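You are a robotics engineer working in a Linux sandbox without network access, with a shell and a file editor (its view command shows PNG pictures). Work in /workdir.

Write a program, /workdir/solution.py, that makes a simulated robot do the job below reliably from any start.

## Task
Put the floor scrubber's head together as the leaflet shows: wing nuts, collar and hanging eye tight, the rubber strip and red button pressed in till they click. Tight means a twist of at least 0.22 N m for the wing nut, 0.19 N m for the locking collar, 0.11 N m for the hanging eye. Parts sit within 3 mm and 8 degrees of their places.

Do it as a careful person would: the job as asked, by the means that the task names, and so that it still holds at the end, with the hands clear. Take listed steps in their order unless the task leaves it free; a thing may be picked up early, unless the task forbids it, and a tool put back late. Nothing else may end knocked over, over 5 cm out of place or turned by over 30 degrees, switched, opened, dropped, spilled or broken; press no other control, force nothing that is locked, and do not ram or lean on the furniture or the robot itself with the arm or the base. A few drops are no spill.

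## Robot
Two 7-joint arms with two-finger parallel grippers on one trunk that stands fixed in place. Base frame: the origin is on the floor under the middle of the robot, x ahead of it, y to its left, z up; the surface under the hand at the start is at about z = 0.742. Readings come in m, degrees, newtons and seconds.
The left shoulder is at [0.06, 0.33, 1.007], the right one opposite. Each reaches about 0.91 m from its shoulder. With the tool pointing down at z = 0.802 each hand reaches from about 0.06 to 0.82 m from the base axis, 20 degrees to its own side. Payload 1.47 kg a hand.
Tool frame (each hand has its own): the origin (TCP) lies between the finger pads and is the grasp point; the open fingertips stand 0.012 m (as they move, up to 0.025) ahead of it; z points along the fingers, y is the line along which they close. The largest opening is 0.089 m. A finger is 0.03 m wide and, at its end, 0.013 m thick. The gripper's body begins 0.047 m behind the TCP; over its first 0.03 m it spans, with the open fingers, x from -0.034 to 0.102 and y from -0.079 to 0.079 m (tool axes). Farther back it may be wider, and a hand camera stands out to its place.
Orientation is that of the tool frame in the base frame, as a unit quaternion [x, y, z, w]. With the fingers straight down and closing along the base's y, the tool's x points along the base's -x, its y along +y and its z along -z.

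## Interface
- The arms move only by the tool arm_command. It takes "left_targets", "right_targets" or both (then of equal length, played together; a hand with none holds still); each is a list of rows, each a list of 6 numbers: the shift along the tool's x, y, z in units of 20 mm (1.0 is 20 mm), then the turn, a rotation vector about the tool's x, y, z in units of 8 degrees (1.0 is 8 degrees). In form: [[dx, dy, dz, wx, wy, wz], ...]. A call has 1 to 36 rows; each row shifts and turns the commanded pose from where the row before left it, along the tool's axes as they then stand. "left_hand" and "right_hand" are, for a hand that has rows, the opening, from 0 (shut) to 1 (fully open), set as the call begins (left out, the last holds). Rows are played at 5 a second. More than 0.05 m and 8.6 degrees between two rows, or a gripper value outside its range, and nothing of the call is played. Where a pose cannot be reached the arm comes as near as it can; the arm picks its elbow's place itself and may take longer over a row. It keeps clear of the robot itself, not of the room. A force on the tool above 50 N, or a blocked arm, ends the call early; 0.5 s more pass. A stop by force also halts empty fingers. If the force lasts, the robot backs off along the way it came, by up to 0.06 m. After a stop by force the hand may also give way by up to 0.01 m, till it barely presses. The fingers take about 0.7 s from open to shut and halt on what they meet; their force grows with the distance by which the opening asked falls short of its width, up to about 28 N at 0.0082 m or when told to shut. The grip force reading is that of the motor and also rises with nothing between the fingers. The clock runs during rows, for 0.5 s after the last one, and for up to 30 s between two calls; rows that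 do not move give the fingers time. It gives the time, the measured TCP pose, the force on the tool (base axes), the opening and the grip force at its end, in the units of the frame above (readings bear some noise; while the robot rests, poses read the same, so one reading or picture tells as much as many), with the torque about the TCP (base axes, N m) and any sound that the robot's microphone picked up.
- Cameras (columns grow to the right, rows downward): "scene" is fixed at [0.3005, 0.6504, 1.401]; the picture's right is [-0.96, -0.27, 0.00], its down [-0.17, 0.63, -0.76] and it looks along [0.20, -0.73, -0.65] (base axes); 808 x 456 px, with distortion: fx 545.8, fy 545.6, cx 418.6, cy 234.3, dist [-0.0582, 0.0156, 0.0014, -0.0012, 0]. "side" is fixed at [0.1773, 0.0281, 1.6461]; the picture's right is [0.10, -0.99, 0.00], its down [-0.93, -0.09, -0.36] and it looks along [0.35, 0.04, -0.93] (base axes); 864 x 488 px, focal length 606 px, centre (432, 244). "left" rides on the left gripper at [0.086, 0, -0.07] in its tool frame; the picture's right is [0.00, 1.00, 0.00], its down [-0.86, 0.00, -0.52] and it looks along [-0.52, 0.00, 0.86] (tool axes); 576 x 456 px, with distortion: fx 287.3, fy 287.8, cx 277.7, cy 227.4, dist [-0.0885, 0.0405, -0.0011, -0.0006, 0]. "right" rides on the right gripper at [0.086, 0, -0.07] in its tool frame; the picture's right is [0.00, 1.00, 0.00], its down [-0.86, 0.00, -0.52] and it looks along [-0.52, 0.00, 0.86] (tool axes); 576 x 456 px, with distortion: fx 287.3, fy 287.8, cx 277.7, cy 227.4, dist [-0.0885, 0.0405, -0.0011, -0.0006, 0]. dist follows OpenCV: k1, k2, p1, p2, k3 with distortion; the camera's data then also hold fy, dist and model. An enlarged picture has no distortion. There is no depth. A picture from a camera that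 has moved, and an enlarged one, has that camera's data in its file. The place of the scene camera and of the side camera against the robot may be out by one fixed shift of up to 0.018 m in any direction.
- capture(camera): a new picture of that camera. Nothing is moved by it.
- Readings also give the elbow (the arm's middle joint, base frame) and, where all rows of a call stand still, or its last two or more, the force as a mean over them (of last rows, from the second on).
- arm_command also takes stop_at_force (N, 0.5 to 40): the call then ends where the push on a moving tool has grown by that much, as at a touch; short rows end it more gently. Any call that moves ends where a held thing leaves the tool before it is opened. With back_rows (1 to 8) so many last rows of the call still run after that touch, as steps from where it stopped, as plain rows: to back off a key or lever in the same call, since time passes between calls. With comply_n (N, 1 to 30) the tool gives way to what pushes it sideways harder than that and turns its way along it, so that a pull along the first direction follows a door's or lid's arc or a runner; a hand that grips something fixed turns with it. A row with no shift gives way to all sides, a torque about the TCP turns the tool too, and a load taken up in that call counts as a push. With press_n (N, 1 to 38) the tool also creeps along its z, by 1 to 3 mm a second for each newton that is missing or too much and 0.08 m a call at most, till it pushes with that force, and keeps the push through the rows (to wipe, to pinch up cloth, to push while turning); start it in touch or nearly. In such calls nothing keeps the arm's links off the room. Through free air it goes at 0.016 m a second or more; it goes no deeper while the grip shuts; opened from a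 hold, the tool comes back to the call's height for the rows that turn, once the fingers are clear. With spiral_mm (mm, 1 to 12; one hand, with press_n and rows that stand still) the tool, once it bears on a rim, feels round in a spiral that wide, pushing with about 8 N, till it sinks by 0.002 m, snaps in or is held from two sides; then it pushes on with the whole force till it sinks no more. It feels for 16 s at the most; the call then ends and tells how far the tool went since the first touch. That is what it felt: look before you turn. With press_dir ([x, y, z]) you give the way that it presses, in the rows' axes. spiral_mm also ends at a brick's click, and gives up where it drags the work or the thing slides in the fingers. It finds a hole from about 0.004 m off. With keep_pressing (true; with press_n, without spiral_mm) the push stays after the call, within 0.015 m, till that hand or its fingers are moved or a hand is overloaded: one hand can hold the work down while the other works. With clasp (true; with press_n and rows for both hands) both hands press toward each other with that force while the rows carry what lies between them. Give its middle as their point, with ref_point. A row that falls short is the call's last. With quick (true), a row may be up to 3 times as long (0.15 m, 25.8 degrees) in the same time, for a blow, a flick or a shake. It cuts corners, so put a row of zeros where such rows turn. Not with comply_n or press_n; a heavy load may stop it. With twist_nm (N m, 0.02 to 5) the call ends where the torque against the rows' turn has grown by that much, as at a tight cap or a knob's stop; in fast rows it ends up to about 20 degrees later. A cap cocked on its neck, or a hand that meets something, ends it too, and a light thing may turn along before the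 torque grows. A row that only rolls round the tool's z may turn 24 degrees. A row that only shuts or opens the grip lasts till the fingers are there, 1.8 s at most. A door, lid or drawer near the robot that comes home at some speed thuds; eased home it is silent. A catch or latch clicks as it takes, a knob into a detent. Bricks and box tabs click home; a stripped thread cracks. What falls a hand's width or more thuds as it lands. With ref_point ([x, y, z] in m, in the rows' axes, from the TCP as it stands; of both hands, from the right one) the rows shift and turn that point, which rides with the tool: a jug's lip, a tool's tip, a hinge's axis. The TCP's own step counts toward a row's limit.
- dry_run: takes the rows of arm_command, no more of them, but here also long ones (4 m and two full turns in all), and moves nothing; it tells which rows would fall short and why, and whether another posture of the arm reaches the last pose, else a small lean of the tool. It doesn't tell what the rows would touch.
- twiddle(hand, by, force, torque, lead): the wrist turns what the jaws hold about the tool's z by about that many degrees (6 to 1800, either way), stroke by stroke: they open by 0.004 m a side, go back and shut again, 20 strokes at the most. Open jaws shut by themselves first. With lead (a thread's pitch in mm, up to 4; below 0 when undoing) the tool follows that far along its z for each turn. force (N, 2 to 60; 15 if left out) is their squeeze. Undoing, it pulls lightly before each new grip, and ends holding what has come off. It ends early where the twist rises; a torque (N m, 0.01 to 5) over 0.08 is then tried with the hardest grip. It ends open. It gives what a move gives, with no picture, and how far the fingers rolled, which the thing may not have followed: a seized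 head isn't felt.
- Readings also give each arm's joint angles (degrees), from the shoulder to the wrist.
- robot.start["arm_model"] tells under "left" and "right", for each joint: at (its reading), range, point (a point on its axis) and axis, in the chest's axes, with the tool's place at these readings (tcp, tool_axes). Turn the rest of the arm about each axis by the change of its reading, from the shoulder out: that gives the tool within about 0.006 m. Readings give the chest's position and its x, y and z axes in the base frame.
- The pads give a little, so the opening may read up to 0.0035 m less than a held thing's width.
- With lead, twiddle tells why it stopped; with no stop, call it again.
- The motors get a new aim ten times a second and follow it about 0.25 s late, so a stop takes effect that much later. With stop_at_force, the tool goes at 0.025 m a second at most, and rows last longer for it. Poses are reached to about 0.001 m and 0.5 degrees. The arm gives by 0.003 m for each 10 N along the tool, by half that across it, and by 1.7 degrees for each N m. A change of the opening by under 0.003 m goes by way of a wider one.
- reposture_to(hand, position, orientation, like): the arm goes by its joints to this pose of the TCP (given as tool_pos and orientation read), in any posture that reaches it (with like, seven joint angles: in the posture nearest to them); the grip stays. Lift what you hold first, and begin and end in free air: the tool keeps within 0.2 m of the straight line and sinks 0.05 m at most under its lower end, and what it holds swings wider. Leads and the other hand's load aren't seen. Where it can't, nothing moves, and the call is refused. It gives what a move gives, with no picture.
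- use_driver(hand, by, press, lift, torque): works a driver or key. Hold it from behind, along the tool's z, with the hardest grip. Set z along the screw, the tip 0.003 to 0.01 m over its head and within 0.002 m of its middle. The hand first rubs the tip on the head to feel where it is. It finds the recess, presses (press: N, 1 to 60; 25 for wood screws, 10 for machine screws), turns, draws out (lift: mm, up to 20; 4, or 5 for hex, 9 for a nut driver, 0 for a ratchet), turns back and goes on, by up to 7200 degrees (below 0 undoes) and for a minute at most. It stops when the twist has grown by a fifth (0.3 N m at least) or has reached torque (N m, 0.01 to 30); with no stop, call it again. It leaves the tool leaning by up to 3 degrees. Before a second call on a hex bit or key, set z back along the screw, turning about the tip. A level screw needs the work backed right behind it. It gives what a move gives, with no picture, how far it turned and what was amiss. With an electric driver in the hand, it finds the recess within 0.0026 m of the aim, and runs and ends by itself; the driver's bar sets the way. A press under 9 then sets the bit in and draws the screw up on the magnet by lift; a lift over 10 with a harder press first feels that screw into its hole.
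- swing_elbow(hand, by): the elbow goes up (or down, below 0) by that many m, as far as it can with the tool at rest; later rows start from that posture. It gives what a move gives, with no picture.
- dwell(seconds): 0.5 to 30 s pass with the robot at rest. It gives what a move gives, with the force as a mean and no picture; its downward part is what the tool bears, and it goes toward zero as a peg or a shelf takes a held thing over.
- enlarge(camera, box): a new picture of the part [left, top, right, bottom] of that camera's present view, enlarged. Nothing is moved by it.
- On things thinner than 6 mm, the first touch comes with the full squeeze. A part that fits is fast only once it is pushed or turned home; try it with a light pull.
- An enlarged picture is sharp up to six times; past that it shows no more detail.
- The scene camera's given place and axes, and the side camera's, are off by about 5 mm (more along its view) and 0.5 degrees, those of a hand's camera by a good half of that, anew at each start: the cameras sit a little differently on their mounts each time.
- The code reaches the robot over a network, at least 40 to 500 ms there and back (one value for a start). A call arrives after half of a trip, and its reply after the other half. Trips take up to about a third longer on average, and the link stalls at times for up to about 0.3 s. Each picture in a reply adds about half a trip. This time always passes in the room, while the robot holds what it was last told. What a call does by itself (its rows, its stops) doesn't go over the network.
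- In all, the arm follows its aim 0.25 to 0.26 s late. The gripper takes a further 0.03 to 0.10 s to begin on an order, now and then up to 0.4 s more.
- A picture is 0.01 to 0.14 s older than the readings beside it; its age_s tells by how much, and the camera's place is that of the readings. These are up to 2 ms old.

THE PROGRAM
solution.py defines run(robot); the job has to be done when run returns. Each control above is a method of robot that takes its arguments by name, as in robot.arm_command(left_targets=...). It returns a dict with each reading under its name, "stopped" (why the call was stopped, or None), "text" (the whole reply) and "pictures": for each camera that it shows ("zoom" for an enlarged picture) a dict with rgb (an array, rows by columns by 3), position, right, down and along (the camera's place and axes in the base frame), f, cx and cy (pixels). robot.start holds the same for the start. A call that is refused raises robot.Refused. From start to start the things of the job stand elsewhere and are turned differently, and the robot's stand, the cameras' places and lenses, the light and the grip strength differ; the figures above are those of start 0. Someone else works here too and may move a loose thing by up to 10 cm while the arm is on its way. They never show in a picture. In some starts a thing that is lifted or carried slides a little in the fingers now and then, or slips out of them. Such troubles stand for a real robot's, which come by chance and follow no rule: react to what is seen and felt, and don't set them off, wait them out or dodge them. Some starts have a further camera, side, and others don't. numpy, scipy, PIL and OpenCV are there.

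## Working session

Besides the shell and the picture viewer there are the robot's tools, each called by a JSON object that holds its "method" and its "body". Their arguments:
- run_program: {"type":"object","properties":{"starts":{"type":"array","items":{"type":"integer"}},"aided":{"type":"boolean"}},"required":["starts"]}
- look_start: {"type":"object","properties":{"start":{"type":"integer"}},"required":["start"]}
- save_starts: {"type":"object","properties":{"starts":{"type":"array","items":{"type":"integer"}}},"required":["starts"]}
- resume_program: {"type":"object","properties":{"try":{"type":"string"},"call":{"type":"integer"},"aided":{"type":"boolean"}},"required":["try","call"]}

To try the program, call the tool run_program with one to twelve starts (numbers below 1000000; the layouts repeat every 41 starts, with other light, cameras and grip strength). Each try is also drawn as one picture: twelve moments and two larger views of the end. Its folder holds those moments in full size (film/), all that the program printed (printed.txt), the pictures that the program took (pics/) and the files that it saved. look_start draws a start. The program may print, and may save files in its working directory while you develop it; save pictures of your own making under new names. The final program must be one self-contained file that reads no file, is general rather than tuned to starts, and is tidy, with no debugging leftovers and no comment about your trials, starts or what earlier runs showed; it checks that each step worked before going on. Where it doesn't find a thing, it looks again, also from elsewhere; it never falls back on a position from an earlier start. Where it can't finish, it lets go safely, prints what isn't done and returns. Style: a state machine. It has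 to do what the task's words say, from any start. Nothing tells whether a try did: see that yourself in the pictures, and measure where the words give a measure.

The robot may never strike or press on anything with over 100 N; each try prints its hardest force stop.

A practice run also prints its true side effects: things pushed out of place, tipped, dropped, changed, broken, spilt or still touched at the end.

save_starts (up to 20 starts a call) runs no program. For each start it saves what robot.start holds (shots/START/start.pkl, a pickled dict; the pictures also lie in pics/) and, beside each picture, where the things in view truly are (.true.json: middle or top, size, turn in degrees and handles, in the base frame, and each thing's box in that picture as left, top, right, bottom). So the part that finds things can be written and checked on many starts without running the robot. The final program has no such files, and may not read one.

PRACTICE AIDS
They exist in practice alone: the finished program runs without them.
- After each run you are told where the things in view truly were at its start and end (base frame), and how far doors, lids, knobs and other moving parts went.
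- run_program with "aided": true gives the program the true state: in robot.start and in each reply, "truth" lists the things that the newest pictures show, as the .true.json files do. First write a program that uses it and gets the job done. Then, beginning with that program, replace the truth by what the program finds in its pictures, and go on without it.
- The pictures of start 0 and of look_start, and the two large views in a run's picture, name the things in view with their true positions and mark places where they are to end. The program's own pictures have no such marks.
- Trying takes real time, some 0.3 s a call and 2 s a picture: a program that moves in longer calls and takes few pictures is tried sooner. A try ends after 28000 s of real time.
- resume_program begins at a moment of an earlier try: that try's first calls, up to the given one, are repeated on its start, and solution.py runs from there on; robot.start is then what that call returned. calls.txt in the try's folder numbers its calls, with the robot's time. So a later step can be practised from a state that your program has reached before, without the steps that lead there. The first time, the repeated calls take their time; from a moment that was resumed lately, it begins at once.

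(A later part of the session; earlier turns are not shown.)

```bash
cd /workdir && cat src/p10_geometry.py src/p20_shapes.py
```

```text
import copy
import functools
import heapq
import itertools
from collections import namedtuple
from enum import Enum

import cv2
import numpy as np
from numpy.lib.stride_tricks import sliding_window_view
from scipy.optimize import least_squares
from scipy.spatial.transform import Rotation

MM = 1e-3
X, Y, Z = np.eye(3)


# ---------------------------------------------------------------- geometry

def unit(v):
    v = np.asarray(v, float)
    return v / (np.linalg.norm(v, axis=-1, keepdims=True) + 1e-12)


def turn(axis, degrees):
    return cv2.Rodrigues(unit(axis) * np.radians(degrees))[0]


def heading(v):
    return float(np.degrees(np.arctan2(v[1], v[0])))


def angle(a, b):
    return float(np.degrees(np.arccos(np.clip(unit(a) @ unit(b), -1, 1))))


def wrap(degrees, period=360.0):
    return (degrees + period / 2) % period - period / 2


def swing(a, b):
    """The shortest rotation that takes the unit vector a to the unit vector b."""
    K = np.outer(b, a) - np.outer(a, b)
    return np.eye(3) + K + K @ K / max(1 + a @ b, 1e-9)


class Pose:
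    """A rigid frame: `a @ b` chains two frames, `a(points)` maps points out of the frame."""

    def __init__(self, p=(0, 0, 0), R=None):
        self.p = np.array(p, float)
        self.R = np.eye(3) if R is None else np.array(R, float)

    def __matmul__(self, other):
        return Pose(self(other.p), self.R @ other.R)

    def __call__(self, points):
        return np.asarray(points, float) @ self.R.T + self.p

    @property
    def inv(self):
        return Pose(-self.R.T @ self.p, self.R.T)

    @property
    def axis(self):
        return self.R[:, 2]

    def shifted(self, v):
        return Pose(self.p + v, self.R)

    def turned(self, R, about=None):
        about = self.p if about is None else about
        return Pose(about + R @ (self.p - about), R @ self.R)

    def spun(self, degrees):
        """Turned about its own z axis."""
        return Pose(self.p, self.R @ turn(Z, degrees))

    def nudged(self, step):
        """Shifted by step[:3] and turned by the rotation vector step[3:], both in the outer axes."""
        return Pose(self.p + step[:3], Rotation.from_rotvec(step[3:]).as_matrix() @ self.R)

    def gap(self, other):
        """Distance in m and angle in degrees to another frame."""
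        return (float(np.linalg.norm(other.p - self.p)),
                float(np.degrees(Rotation.from_matrix(self.R.T @ other.R).magnitude())))

    def step_to(self, other):
        return np.r_[other.p - self.p, Rotation.from_matrix(other.R @ self.R.T).as_rotvec()]

    def towards(self, other, share):
        return self.nudged(share * self.step_to(other))


# ---------------------------------------------------------------- shapes of the parts (mm)

def lathe(profile, sides=32):
    """Faces of a solid of revolution about z; its (radius, height) profile runs anticlockwise."""
    rim = [(np.cos(a), np.sin(a)) for a in np.linspace(0, 2 * np.pi, sides + 1)]
    faces = []
    for (r0, z0), (r1, z1) in zip(profile, profile[1:] + profile[:1]):
        for (c0, s0), (c1, s1) in zip(rim, rim[1:]) if r0 or r1 else []:
            face = [(r0 * c0, r0 * s0, z0), (r0 * c1, r0 * s1, z0), (r1 * c1, r1 * s1, z1), (r1 * c0, r1 * s0, z1)]
            faces.append(np.array(face[1:] if not r0 else face[:3] if not r1 else face))
    return faces


def prism(outline, z0, z1):
    """Faces of a convex, anticlockwise outline drawn out from z0 to z1."""
    sides = [[(*a, z0), (*b, z0), (*b, z1), (*a, z1)] for a, b in zip(outline, outline[1:] + outline[:1])]
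    return [np.array(f, float) for f in sides + [[(*a, z1) for a in outline], [(*a, z0) for a in outline[::-1]]]]


def rectangle(x0, x1, y0, y1):
    return [(x0, y0), (x1, y0), (x1, y1), (x0, y1)]


def circle(x, y, r, sides=24):
    return [(x + r * np.cos(a), y + r * np.sin(a)) for a in np.arange(sides) * 2 * np.pi / sides]


def placed(faces, p=(0, 0, 0), R=None):
    return [Pose(p, R)(f) for f in faces]


def box(x0, x1, y0, y1, z0, z1, rounding=0.0):
    """A box as its frame, its half sizes and the radius of its upright edges."""
    low, high = np.array([[x0, y0, z0], [x1, y1, z1]]) * MM
    return Pose((low + high) / 2), (high - low) / 2, rounding * MM


def post(x, y, radius, z0, z1):
    return box(x - radius, x + radius, y - radius, y + radius, z0, z1, radius)


def moved(boxes, pose, margin=0.0):
    return [(pose @ frame, half + margin, max(rounding + margin, 0)) for frame, half, rounding in boxes]


def dotted(boxes, spacing):
    """Points all over the faces of the boxes."""
    points = []
    for frame, half, rounding in boxes:
        grid = np.array(list(itertools.product(*[np.linspace(-1, 1, int(2 * h / spacing) + 2) for h in half])))
        dots = grid[np.abs(grid).max(1) == 1] * half
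        corner = dots[:, :2] - np.clip(dots[:, :2], rounding - half[:2], half[:2] - rounding)
        dots[:, :2] -= unit(corner) * np.maximum(np.linalg.norm(corner, axis=1, keepdims=True) - rounding, 0)
        points.append(frame(dots))
    return np.concatenate(points)


class Shape:
    """Points along the edges of a solid, from which its outline in any view is picked.

    `openings` are (outline, height) pairs: the rims of holes in a face that looks up.
    `boxes` are the room that it takes up. A solid that is `dark` shows no edges within its outline.
    The edges of a face cannot be told apart when it is seen at a slant whose sine is below `glancing`.
    """

    def __init__(self, faces, spacing, openings=(), boxes=(), dark=False):
        self.boxes, self.glancing = list(boxes), 0.0
        self.dots = dotted(boxes, 7 * MM) if boxes else None
        edges, triangles = {}, []
        for f in faces:
            normal = unit(np.cross(f[1] - f[0], f[2] - f[0]))
            triangles += [f[[0, i, i + 1]] for i in range(1, len(f) - 1)]
            for a, b in zip(f, np.roll(f, -1, 0)):
                key = frozenset((tuple(a.round(4) + 0), tuple(b.round(4) + 0)))
                edges.setdefault(key, [a, b, spacing]).append(normal)
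        lines = [(*e, e[3] @ e[4] < 0.82 and not dark) for e in edges.values() if len(e) == 5 and e[3] @ e[4] < 0.9999]
        for outline, z in openings:
            ring = np.array([(*a, z) for a in outline])
            lines += [(a, b, spacing, Z, Z, True) for a, b in zip(ring, np.roll(ring, -1, 0))]
        rows = []
        for a, b, step, n1, n2, sharp in lines:
            count = max(1, round(np.linalg.norm(b - a) / step))
            stretch = (b - a) / count * MM
            rows += [np.r_[a * MM + stretch * (i + 0.5), stretch, n1, n2, sharp] for i in range(count)]
        rows = np.array(rows)
        self.points, self.stretches, self.normals = rows[:, :3], rows[:, 3:6], rows[:, 6:12].reshape(-1, 2, 3)
        self.sharp = rows[:, 12] > 0
        self.triangles = np.array(triangles) * MM
        self.centre = (self.points.min(0) + self.points.max(0)) / 2
        self.radius = float(np.linalg.norm(self.points - self.centre, axis=1).max())
        self.corners = np.unique(self.triangles.reshape(-1, 3).round(6), axis=0)
        self.skin = self.sprinkle(30)

    def sprinkle(self, count):
        """So many points spread evenly over the surface."""
        a, b, c = self.triangles.transpose(1, 0, 2)
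        area = np.cumsum(np.linalg.norm(np.cross(b - a, c - a), axis=1))
        k = np.searchsorted(area, (np.arange(count) + 0.5) / count * area[-1])
        u, v = (np.arange(count)[:, None] * [0.7549, 0.5698] + 0.5).T[..., None] % 1
        return a[k] + np.sqrt(u) * ((b - a)[k] + v * (c - b)[k])

    def hides(self, eye, points):
        """Which of the points the solid hides from the eye, all in its own frame."""
        a, b, c = (self.triangles[:, i] - eye for i in range(3))
        normal = np.cross(b - a, c - a)
        depth = np.einsum('ij,ij->i', normal, a)
        front = depth < 0
        a, b, c, normal, depth = a[front], b[front], c[front], normal[front], depth[front]
        rays = points - eye
        rays = (rays - 0.3 * MM * unit(rays)).T
        hit = normal @ rays < depth[:, None]
        for u, v in ((a, b), (b, c), (c, a)):
            hit &= np.cross(u, v) @ rays <= 0
        return hit.any(0)

    def facing(self, eye):
        """Indices of the edge points that would show from the eye if nothing hid them."""
        slants = np.einsum('ikj,ij->ki', self.normals, unit(eye - self.points))
        front = slants > 0
        vague = np.any(front & (slants < self.glancing), axis=0)
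        return np.flatnonzero(np.where(self.sharp, front.any(0) & ~vague, front[0] != front[1]))

    def outline(self, eye):
        index = self.facing(eye)
        return index[~self.hides(eye, self.points[index])]


ON_EDGE = turn(X, 90)
STUDS = [(-60, -7), (60, -7)]
EYE_HOLE, BUTTON_HOLE, SLOT_Y = (-118, -7), (118, -7), 21
STUD = lathe([(0, 0), (2.95, 0), (2.95, 18.7), (2, 20.1), (0, 20.1)], 16)
WING = placed(prism([(6, 0.2), (16.85, 12.5), (16.5, 18.6), (12, 19.5), (4.4, 8.6)], -1.45, 1.45), R=ON_EDGE)

BLOCK = Shape(prism(rectangle(-135, 135, -28.9, 28.9), -22.5, 0) + [f for s in STUDS for f in placed(STUD, (*s, 0))],
              2.0, [(circle(*EYE_HOLE, 2.95), 0), (circle(*BUTTON_HOLE, 5.37), 0),
                    (rectangle(-100.3, 100.3, SLOT_Y - 3.33, SLOT_Y + 3.33), 0)],
              [box(-135, 135, -29, 29, -52, 0)] + [post(*s, 3, 0, 20) for s in STUDS])
# The block as the gauge for calibrating the cameras, where its distance is not known well.
GAUGE = copy.copy(BLOCK)
GAUGE.glancing = 0.25
PLATE = Shape(prism(rectangle(-73.9, 73.9, -16.9, 16.9), 0, 4.9)
              + lathe([(15, 4.9), (15, 42.6), (13.9, 43.6), (12.4, 43.6), (12.4, 4.9)]),
              2.0, [(circle(x, 0, 3.7), 4.9) for x in (-60, 60)], [box(-74, 74, -17, 17, 0, 5), post(0, 0, 15.5, 5, 44)])
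NUT = Shape(lathe([(3.35, 0), (7, 0), (5.65, 9.85), (3.35, 9.85)], 24) + WING + placed(WING, R=turn(Z, 180)), 1.0,
            boxes=[post(0, 0, 7, 0, 10), box(-17, 17, -1.5, 1.5, 3, 20)])
COLLET = Shape(lathe([(10.2, 0), (11.8, 0), (11.8, 11.6), (15.1, 11.6), (13.5, 20.7), (10.2, 20.7)]), 1.5,
               boxes=[post(0, 0, 11.6, 0, 12), post(0, 0, 15.2, 12, 21)])
COLLAR = Shape(lathe([(16, 0), (20, 0), (20, 20.35), (18.6, 22), (11.6, 22), (11.6, 18.4), (16, 18.4)]), 1.5,
               boxes=[post(0, 0, 20, 0, 22)])
EYE = Shape(lathe([(0, 0), (1.95, 0), (1.95, 9.4), (6, 9.4), (6, 10.9), (0, 10.9)], 16)
            + placed(lathe(circle(10.45, 0, 2.25, 16)), (0, 0, 23.5), ON_EDGE), 1.5,
            boxes=[post(0, 0, 2.2, 0, 9), post(0, 0, 6, 8.5, 10.7), box(-12.8, 12.8, -2.3, 2.3, 10.7, 36.3)])
BUTTON = Shape(lathe([(0, 0), (4.2, 0), (5, 1), (5, 8.9), (9, 8.9), (9, 16.15), (7.2, 18), (0, 18)]), 1.5,
               boxes=[post(0, 0, 5, 0, 9), post(0, 0, 9, 9, 18)])
STRIP = Shape(placed(prism([(-2.9, 0), (2.9, 0), (2.9, 24.6), (1.15, 32), (-1.15, 32), (-2.9, 24.6)], -100, 100),
                     R=turn(Z, 90) @ ON_EDGE), 2.5, boxes=[box(-100, 100, -3, 3, 0, 32)], dark=True)

# The board that the job lies on; all that is fixed on and around it is given from the middle of its top.
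BOARD_LEVEL, BLOCK_LEVEL = 0.744, 0.796
BOARD = Shape(prism(rectangle(-110, 110, -225, 225), -4, 0) + prism(rectangle(-73, -44, -146.5, -117.5), 0, 11)
              + prism(rectangle(-70.5, -46.5, -204, -180), 0, 11),
              3.0, [(circle(x, y, 3.8), 0) for x in (-101.5, 101.5) for y in (-216.5, 216.5)])
GROUND = [box(-900, 900, -900, 900, -200, -4), box(-110, 110, -225, 225, -20, 0), box(-110, 110, 240, 700, -20, 0),
          box(-450, -40, -800, -258, -20, 0)]
LEAFLETS = (moved([box(0, 30, -215, 700, 0, 325)], Pose((0.116, 0, 0), turn(Y, 36)))
            + moved([box(0, 30, -800, -335, 0, 325)], Pose((0.018, 0, 0), turn(Y, 36))))
HOLDERS = [box(-73, -44, -146.5, -117.5, 0, 11), box(-70.5, -46.5, -204, -180, 0, 11), post(19.5, 190, 5, 0, 10),
           post(19.5, -190, 5, 0, 10), box(72, 98, 2, 22, 0, 16), box(72, 98, 148, 168, 0, 16)]
OTHER_JOBS = [post(-50, 325, 11, 0, 27), box(-78, 52, 390, 532, 0, 8), post(-15, 460, 60, 0, 155),
              post(-160, -293, 12, 0, 168), post(-160, -353, 12, 0, 168), box(-177, -137, -377, -273, 0, 16),
              box(-330, -235, -365, -280, 0, 78), box(-450, -40, -800, -380, 0, 60)]
CLIPS = Pose((0.085, 0.085, 0), turn(Z, 90))

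# One finger: its frame lies in the middle of the pad's front edge, z along the tool and y away from the other pad.
FINGER = Shape(prism(rectangle(-15.6, 15.6, -0.2, 7.8), -40, 0.6) + prism(rectangle(-10, 10, 7, 14.5), -45, -7)
               + prism(rectangle(-16, 16, 0, 32), -75, -35), 10.0,
               boxes=[box(-15, 15, 0, 7.5, -39, 0)]
               + moved([box(-12.5, 12.5, -11, 0, -50, 0)], Pose((0, 0.013, -0.009), turn(X, 21))))
PALM = [box(-8, 8, -79, 79, -85, -41), box(-34, 34, -50, 50, -150, -45), box(30, 110, -18, 18, -130, -65),
        box(-58, -30, -25, 25, -120, -80)]
WRIST = [post(0, 0, 50, -310, -150)]
FINGER_DOTS = dotted(FINGER.boxes, 6 * MM)
HAND_DOTS = np.r_[dotted(moved(PALM, Pose(), 2 * MM), 17 * MM), dotted(WRIST, 24 * MM)]


def fingertip(width):
    """How far the fingertips stand ahead of the tool's point at this opening."""
    return np.sqrt(0.055 ** 2 - (width / 2 - 0.009) ** 2) - 0.030


def fingers(width):
    """The frames of the two fingers on the tool."""
    return [Pose((0, side * width / 2, fingertip(width)), turn(Z, 90 - 90 * side)) for side in (1, -1)]


def hand_boxes(width):
    return PALM + WRIST + [part for finger in fingers(width) for part in moved(FINGER.boxes, finger)]


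@functools.lru_cache(maxsize=32)
def hand_dots(*widths):
    """Points all over the hand, with the fingers at each of these openings."""
    return np.concatenate([HAND_DOTS] + [finger(FINGER_DOTS) for width in widths for finger in fingers(width)])
```

```bash
cd /workdir && cat src/p30_vision.py src/p35_search.py
```

```text
# ---------------------------------------------------------------- pictures and model fitting

class View:
    """An undistorted picture, with the tool's frame when it was taken and the camera's frame on the tool."""

    def __init__(self, picture, tool, mount, wood):
        self.tool, self.mount, self.wood = tool, mount, wood
        self.rgb = picture['rgb']
        self.f, self.centre = picture['f'], np.array([picture['cx'], picture['cy']]) - 0.5
        self.size = np.array(self.rgb.shape[1::-1])
        self.blind = []
        self._slopes = self._tones = None

    @property
    def camera(self):
        return self.tool @ self.mount

    def project(self, points):
        q = self.camera.inv(points)
        return q[..., :2] / np.maximum(q[..., 2:], 1e-3) * self.f + self.centre

    def scale(self, point):
        """Pixels for each metre at that point."""
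        return self.f / max(self.camera.inv(point)[2], 0.02)

    def sees(self, points, others=()):
        """Which points lie in the picture, hidden neither by the fingers nor by other (shape, pose) pairs."""
        pixels = self.project(points)
        seen = np.all((pixels > 3) & (pixels < self.size - 4), axis=-1)
        columns, rows = pixels[seen].astype(int).T
        seen[seen] = self.rgb[rows, columns].any(1)
        for shape, pose in [*self.blind, *others]:
            if seen.any():
                seen[seen] = ~shape.hides(pose.inv(self.camera.p), pose.inv(points[seen]))
        return seen

    def slopes(self):
        """Colour gradients along the columns and rows, of the logarithm so that shade matters little."""
        if self._slopes is None:
            image = cv2.GaussianBlur(np.log(self.rgb.astype(np.float32) + 25), (0, 0), 0.8)
            self._slopes = [cv2.Scharr(image, -1, dx, 1 - dx, scale=1 / 32) for dx in (1, 0)]
        return self._slopes

    def tones(self):
        """Brightness, redness and yellowness of each pixel, against those of the wooden board."""
        if self._tones is None:
            r, g, b = np.log(self.rgb.astype(np.float32) + 8).transpose(2, 0, 1)
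            tones = np.dstack([(r + g + b) / 3, r - g - self.wood[0], g - b - self.wood[1]]).astype(np.float32)
            some = tones[::8, ::8]
            tones[..., 0] -= np.average(some[..., 0], weights=np.exp(-(some[..., 1:] ** 2).sum(2) / 0.003) + 1e-4)
            self._tones = tones
        return self._tones

    def adjust(self, mount, wood):
        self.mount, self.wood, self._tones = mount, wood, None

    def tones_at(self, points):
        pixels = self.project(points).astype(np.float32)
        return cv2.remap(self.tones(), pixels[None], None, cv2.INTER_LINEAR, borderMode=cv2.BORDER_REPLICATE)[0]

    def contour(self, shape, pose, others=()):
        """The shape's visible edge points, with their pixels, normals and drawn lengths in the picture."""
        index = shape.outline(pose.inv(self.camera.p))
        index = index[self.sees(pose(shape.points[index]), others)]
        points = pose(shape.points[index])
        pixels = self.project(points)
        along = self.project(points + shape.stretches[index] @ pose.R.T) - pixels
        return points, pixels, unit(along[:, ::-1] * [1, -1]), np.linalg.norm(along, axis=1)

    def edge_profiles(self, pixels, normals, reach):
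        """How clearly an edge crosses each normal (0 to 1, and raw), pixel by pixel to both sides."""
        steps = np.arange(-reach, reach + 1)
        line = pixels[:, None] + steps[:, None] * normals[:, None]
        tangents = normals[:, ::-1] * [1, -1]
        gx, gy = (sum(cv2.remap(g, (line + k * tangents[:, None]).astype(np.float32), None, cv2.INTER_LINEAR)
                      for k in (-1.5, 0, 1.5)) / 3 for g in self.slopes())
        across = np.linalg.norm(gx * normals[:, None, :1] + gy * normals[:, None, 1:], axis=2)
        whole = np.sqrt((gx ** 2 + gy ** 2).sum(2)) + 1e-6
        return across ** 2 / (across ** 2 + EDGE_CONTRAST ** 2) * (across / whole) ** 8, across

    def edge_offsets(self, pixels, normals, spread):
        """For each contour point the way to the likeliest edge, in pixels, and how clear that edge is."""
        reach = int(np.ceil(2.5 * spread)) + 1
        clear, raw = self.edge_profiles(pixels, normals, reach)
        steps = np.arange(1 - reach, reach)
        before, here, after = raw[:, :-2], raw[:, 1:-1], raw[:, 2:]
        merit = clear[:, 1:-1] * ((here >= before) & (here > after))
        best = (merit * here ** 0.25 * np.exp(-0.5 * (steps / spread) ** 2)).argmax(1)
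        pick = np.arange(len(pixels)), best
        fine = 0.5 * (before - after)[pick] / np.minimum((before - 2 * here + after)[pick], -1e-9)
        return steps[best] + np.clip(fine, -0.5, 0.5), merit[pick]


EDGE_CONTRAST = 0.025
EDGE_NOISE = 0.12 * MM

# How far a fit may be expected to shift (mm) and turn (degrees), and over how many mm it looks for edges.
LEVEL, UPRIGHT = (6, 6, 0, 0, 0, 12), (6, 6, 3, 0, 0, 12)
ASKEW, FREE = (6, 6, 4, 0.2, 0.2, 3), (4, 4, 3, 10, 10, 12)
COARSE, FINE = (3.0, 2.0, 1.2, 0.7), (1.2, 0.7, 0.4, 0.25, 0.15)


def measure_edges(view, shape, pose, spread, others=()):
    """Matches of a shape's contour with the picture: points, pixels' normals, offsets in pixels and weights."""
    points, pixels, normals, lengths = view.contour(shape, pose, others)
    if len(points) < 5:
        return None
    spread = max(spread * view.scale(pose(shape.centre)), 1.2)
    offsets, clear = view.edge_offsets(pixels, normals, spread)
    return points, normals, offsets, lengths / lengths.mean() * clear / (1 + (offsets / spread) ** 2) ** 2


def pixel_slopes(view, points, normals):
    """How far each contour pixel moves along its normal for a shift of its point."""
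    camera = view.camera
    q = camera.inv(points)
    inner = np.c_[normals, -np.einsum('ij,ij->i', normals, q[:, :2]) / q[:, 2]]
    return (inner * view.f / q[:, 2:]) @ camera.R.T


def fit(shape, pose, views, leeway, spreads, others=(), frame=None):
    """Draws the shape onto the edges in the views; the leeway holds along the axes of `frame`."""
    frame = frame or Pose(pose(shape.centre))
    scale = np.r_[np.multiply(leeway[:3], MM), np.radians(leeway[3:])]
    inner, x = frame.inv @ pose, np.zeros(6)
    for spread in np.repeat(spreads, 2) * MM:
        pivot = frame(x[:3] * scale[:3])
        H, g = np.eye(6), -x
        for view in views:
            found = measure_edges(view, shape, pose, spread, others)
            if found:
                points, normals, offsets, weights = found
                slopes = pixel_slopes(view, points, normals)
                J = np.c_[slopes @ frame.R, np.cross(points - pivot, slopes) @ frame.R] * scale
                noise = max(max(EDGE_NOISE, 0.3 * spread) * view.scale(pivot), 0.5)
                weights = weights * min(0.3, 14 / len(weights)) / noise ** 2
                H = H + J.T @ (J * weights[:, None])
                g = g + J.T @ (offsets * weights)
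        x = x + np.linalg.solve(H, g)
        pose = frame @ Pose().nudged(x * scale) @ inner
    return pose


def all_round(values, normals, weights):
    """The weighted mean of values along a contour, lowered where only edges of one direction bear it out."""
    weights = weights / weights.sum()
    sizes, axes = np.linalg.eigh((normals.T * weights) @ normals)
    u, v = (normals @ axes / np.sqrt(sizes + 0.01)).T
    mean, c, s = np.tensordot(np.array([u * u + v * v, u * u - v * v, 2 * u * v]) * weights / 2, values, 1)
    return mean - 0.6 * np.hypot(c, s)


def agreement(shape, pose, views, others=(), slack=0.2 * MM):
    """About the share of the shape's visible contour that lies on edges in the views."""
    shares, weights = [0.0], [0.3 * shape.radius]
    for view in views:
        points, pixels, normals, lengths = view.contour(shape, pose, others)
        if len(points) >= 5:
            scale = view.scale(pose(shape.centre))
            spread = max(slack * scale, 1.0)
            offsets, clear = view.edge_offsets(pixels, normals, spread)
            shares.append(all_round(clear * np.exp(-0.5 * (offsets / spread) ** 2), normals, lengths))
            weights.append(lengths.sum() / scale)
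    return float(np.average(shares, weights=weights))


def calibrate(shape, start, guesses, views):
    """Fits a level shape and the camera's frame on the tool together, from a free fit in each view; gives both."""
    first = views[0].mount
    leeway = np.r_[20 * MM, 20 * MM, 0.1, np.full(3, 3 * MM), np.full(3, 0.004)]

    def frames(x):
        step = x * leeway
        return start.nudged(np.r_[step[:2], 0, 0, 0, step[2]]), first.nudged(step[3:])

    def misses(x, matches):
        pose, mount = frames(x)
        rows = [4 * x]
        for view, points, pixels, normals, weights in matches:
            view.mount = mount
            rows.append(((view.project(pose(points)) - pixels) * normals).sum(1) * np.sqrt(weights))
        return np.concatenate(rows)

    x = np.zeros(9)
    for spread in (0.2, 0.4, 0.3, 0.2, 0.15):
        matches = []
        for view, guess in zip(views, guesses):
            found = measure_edges(view, shape, guess, spread * MM)
            if found:
                points, normals, offsets, weights = found
                matches.append((view, guess.inv(points), view.project(points) + offsets[:, None] * normals,
                                normals, weights))
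        x = least_squares(misses, x, args=(matches,), loss='soft_l1').x
        pose, mount = frames(x)
        guesses = [pose] * len(views)
        for view in views:
            view.mount = mount
    return pose, mount


# ---------------------------------------------------------------- finding things

DIRECTIONS = 12
ROUND = 0


def resting(shape, R, level):
    """The shape turned by R and at rest on that level, with its middle over the origin."""
    return Pose([*-(R @ shape.centre)[:2], level - (shape.corners @ R[2]).min()], R)


class Kind:
    """What a thing looks like, and the ways in which it can lie: (tilt about its x, period of its yaw)."""

    def __init__(self, name, shape, tone, spread, ways, pixel=1.0):
        self.name, self.shape, self.ways, self.pixel = name, shape, ways, pixel * MM
        self.tone, self.spread = np.float32(tone), np.float32(spread)
        self.round = (0, ROUND) in ways

    def likeness(self, tones):
        return np.exp(-0.5 * (((tones - self.tone) / self.spread) ** 2).sum(-1))

    def stances(self, level):
        step = np.degrees(3.2 * self.pixel / self.shape.radius)
        return [resting(self.shape, turn(Z, yaw) @ turn(X, tilt), level) for tilt, period in self.ways
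                for yaw in np.linspace(0, period, int(period / step) + 1, endpoint=False)]

    def around(self, pose, degrees):
        """The pose, moved over the origin and turned to both sides about the vertical."""
        middle = pose(self.shape.centre)
        count = int(np.radians(degrees) * self.shape.radius / (3 * self.pixel) + 0.9)
        return [pose.turned(turn(Z, yaw), middle).shifted(middle * [-1, -1, 0])
                for yaw in np.linspace(-degrees, degrees, 2 * count + 1) * bool(count)]


class Overhead:
    """A view redrawn from straight above: one layer for each direction of edge, and one for the kind's colour."""

    def __init__(self, view, kind, low, high, level, others):
        self.view, self.low, self.level, self.pixel = view, low, level, kind.pixel
        xs, ys = (np.arange(a, b + 2 * kind.pixel, kind.pixel) for a, b in zip(low, high))
        grid = np.dstack([*np.meshgrid(xs, ys, indexing='ij'), np.full((len(xs), len(ys)), level)])
        pixels = view.project(grid).astype(np.float32)
        free = view.rgb.any(2).astype(np.uint8)
        for shape, pose in [*view.blind, *others]:
            cv2.fillConvexPoly(free, cv2.convexHull(view.project(pose(shape.corners)).astype(np.int32)), 0)
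        self.free = cv2.erode(cv2.remap(free, pixels, None, cv2.INTER_NEAREST), np.ones((5, 5)))
        blur = max(0.5, 0.45 * kind.pixel * view.scale(grid.mean((0, 1))))
        tones = cv2.remap(cv2.GaussianBlur(view.tones(), (0, 0), blur), pixels, None, cv2.INTER_LINEAR)
        gx, gy = (cv2.Scharr(tones * np.float32([1, 2, 2]), -1, dx, 1 - dx, scale=1 / 32) for dx in (0, 1))
        xx, xy, yy = (gx * gx).sum(2), (gx * gy).sum(2), (gy * gy).sum(2)
        layers = []
        for a in np.arange(DIRECTIONS) * np.pi / DIRECTIONS:
            across = np.float32(np.cos(a) ** 2) * xx + np.float32(np.sin(2 * a)) * xy + np.float32(np.sin(a) ** 2) * yy
            clear = across / (across + 0.03 ** 2) * (across / (xx + yy + 1e-9)) ** 4
            clear = cv2.GaussianBlur(clear, (0, 0), 0.7)
            layers.append(clear - 0.6 * cv2.blur(clear, (11, 11)))
        colour = kind.likeness(tones)
        self.coloured = (colour > 0.5) * self.free
        around = cv2.blur(colour, (2 * int(1.2 * kind.shape.radius / kind.pixel) + 1,) * 2)
        self.layers = np.array(layers + [colour - 0.2 - 0.6 * around], np.float32) * self.free

    def cells(self, points):
        """Where the points show in the layers."""
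        eye = self.view.camera.p
        return ((eye + (points - eye) * (self.level - eye[2]) / (points - eye)[:, 2:])[:, :2] - self.low) / self.pixel

    def scores(self, shape, pose, half):
        """How well the shape's edges and its colour match, for each shift of the pose by up to `half` cells."""
        index = shape.facing(pose.inv(self.view.camera.p))
        cells = self.cells(pose(shape.points[index]))
        along = self.cells(pose(shape.points[index] + shape.stretches[index])) - cells
        drawn = np.cumsum(np.linalg.norm(along, axis=1))
        count = 60 + int(600 * shape.radius)
        some = np.searchsorted(drawn, (np.arange(count) + 0.5) / count * drawn[-1])
        cells, along = cells[some], along[some]
        layer = np.round(np.arctan2(along[:, 0], -along[:, 1]) / np.pi * DIRECTIONS).astype(int) % DIRECTIONS
        windows = sliding_window_view(self.layers, (2 * half + 1, 2 * half + 1), (1, 2))
        edge, skin = (np.clip(np.round(c).astype(int) - half, 0, np.array(windows.shape[1:3]) - 1).T
                      for c in (cells, self.cells(pose(shape.skin))))
        return (all_round(windows[layer, edge[0], edge[1]], unit(along), np.ones(count))
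                + 0.3 * windows[-1, skin[0], skin[1]].mean(0))


def search(kind, stances, views, low, high, others=(), count=6):
    """The likeliest poses of a kind whose middle lies between two corners, roughly and best first."""
    shape, low, high = kind.shape, np.asarray(low[:2]), np.asarray(high[:2])
    level = np.mean([stance(shape.points)[:, 2].mean() for stance in stances[:: len(stances) // 5 + 1]])
    margin = shape.radius + 0.03
    sheets = [Overhead(view, kind, low - margin, high + margin, level, others) for view in views]
    widest = min(0.17 * min(view.camera.p[2] - level for view in views) * kind.pixel / MM, 70 * kind.pixel)
    tiles = np.ceil((high - low) / widest).astype(int)
    half = int(((high - low) / tiles).max() / 2 / kind.pixel) + 1
    found = []
    for tile in np.ndindex(*tiles):
        middle = np.r_[low + (np.array(tile) + 0.5) * (high - low) / tiles, 0]
        i, j = np.round((middle[:2] - low + margin) / kind.pixel).astype(int)
        reach = half + int(0.8 * shape.radius / kind.pixel)
        patch = np.s_[max(i - reach, 0):i + reach, max(j - reach, 0):j + reach]
        useful = [sheet for sheet in sheets if sheet.free[patch].mean() > 0.1]
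        if sum(sheet.coloured[patch].sum() for sheet in useful) < 40:
            continue
        for stance in stances:
            scores = sum(sheet.scores(shape, stance.shifted(middle), half) for sheet in useful) / max(len(useful), 1.5)
            best = np.array(np.unravel_index(scores.argmax(), scores.shape))
            found.append((scores.max(), stance.shifted(middle + np.r_[(best - half) * kind.pixel, 0])))
    chosen = []
    for _, pose in sorted(found, key=lambda item: -item[0]):
        if len(chosen) < count and all(np.linalg.norm(pose(shape.centre) - other(shape.centre)) > 0.012
                                       or angle(pose.axis, other.axis) > 30 for other in chosen):
            chosen.append(pose)
    return chosen


def merit(kind, pose, views, others=()):
    """How well edges and colour in the views bear a pose out, from 0 to 1."""
    skin = pose(kind.shape.skin)
    tones = np.concatenate([view.tones_at(skin)[view.sees(skin, others)] for view in views])
    colour = kind.likeness(tones).mean() if len(tones) else 0.0
    return agreement(kind.shape, pose, views, others, 0.35 * MM) * min(1.0, colour / 0.5)


BOARD_KIND = Kind('board', BOARD, (0, 0, 0), (9, 9, 9), [], 2.0)
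BLOCK_KIND = Kind('scrubber block', BLOCK, (0.1, 0.05, 0.1), (0.6, 0.12, 0.12), [(0, 360)], 2.5)
GAUGE_KIND = Kind('gauge', GAUGE, BLOCK_KIND.tone, BLOCK_KIND.spread, [], 2.5)
PLATE_KIND = Kind('socket plate', PLATE, (-0.4, -0.45, 0.03), (0.7, 0.2, 0.12), [(0, 180), (92.7, 360)], 2.0)
NUT_KIND = Kind('wing nut', NUT, (-0.1, -0.08, -0.14), (0.9, 0.08, 0.08), [(0, 180), (105.5, 360)])
COLLET_KIND = Kind('collet', COLLET, (0.2, -0.1, -0.13), (0.6, 0.08, 0.08),
                   [(0, ROUND), (73.5, 360), (101.9, 360), (180, ROUND)], 1.2)
COLLAR_KIND = Kind('locking collar', COLLAR, (-0.62, -0.1, -0.16), (0.4, 0.08, 0.09),
                   [(0, ROUND), (90, 360), (180, ROUND)], 1.3)
EYE_KIND = Kind('hanging eye', EYE, (-0.2, 0.1, 0.38), (0.8, 0.13, 0.19), [(0, 180), (98.7, 360)])
BUTTON_KIND = Kind('red button', BUTTON, (-0.3, 0.55, -0.08), (0.7, 0.24, 0.14),
                   [(0, ROUND), (63.4, 360), (90, 360), (180, ROUND)])
STRIP_KIND = Kind('rubber strip', STRIP, (-0.62, -0.09, -0.15), (0.4, 0.08, 0.09), [(0, 180), (90, 360)], 1.8)
```

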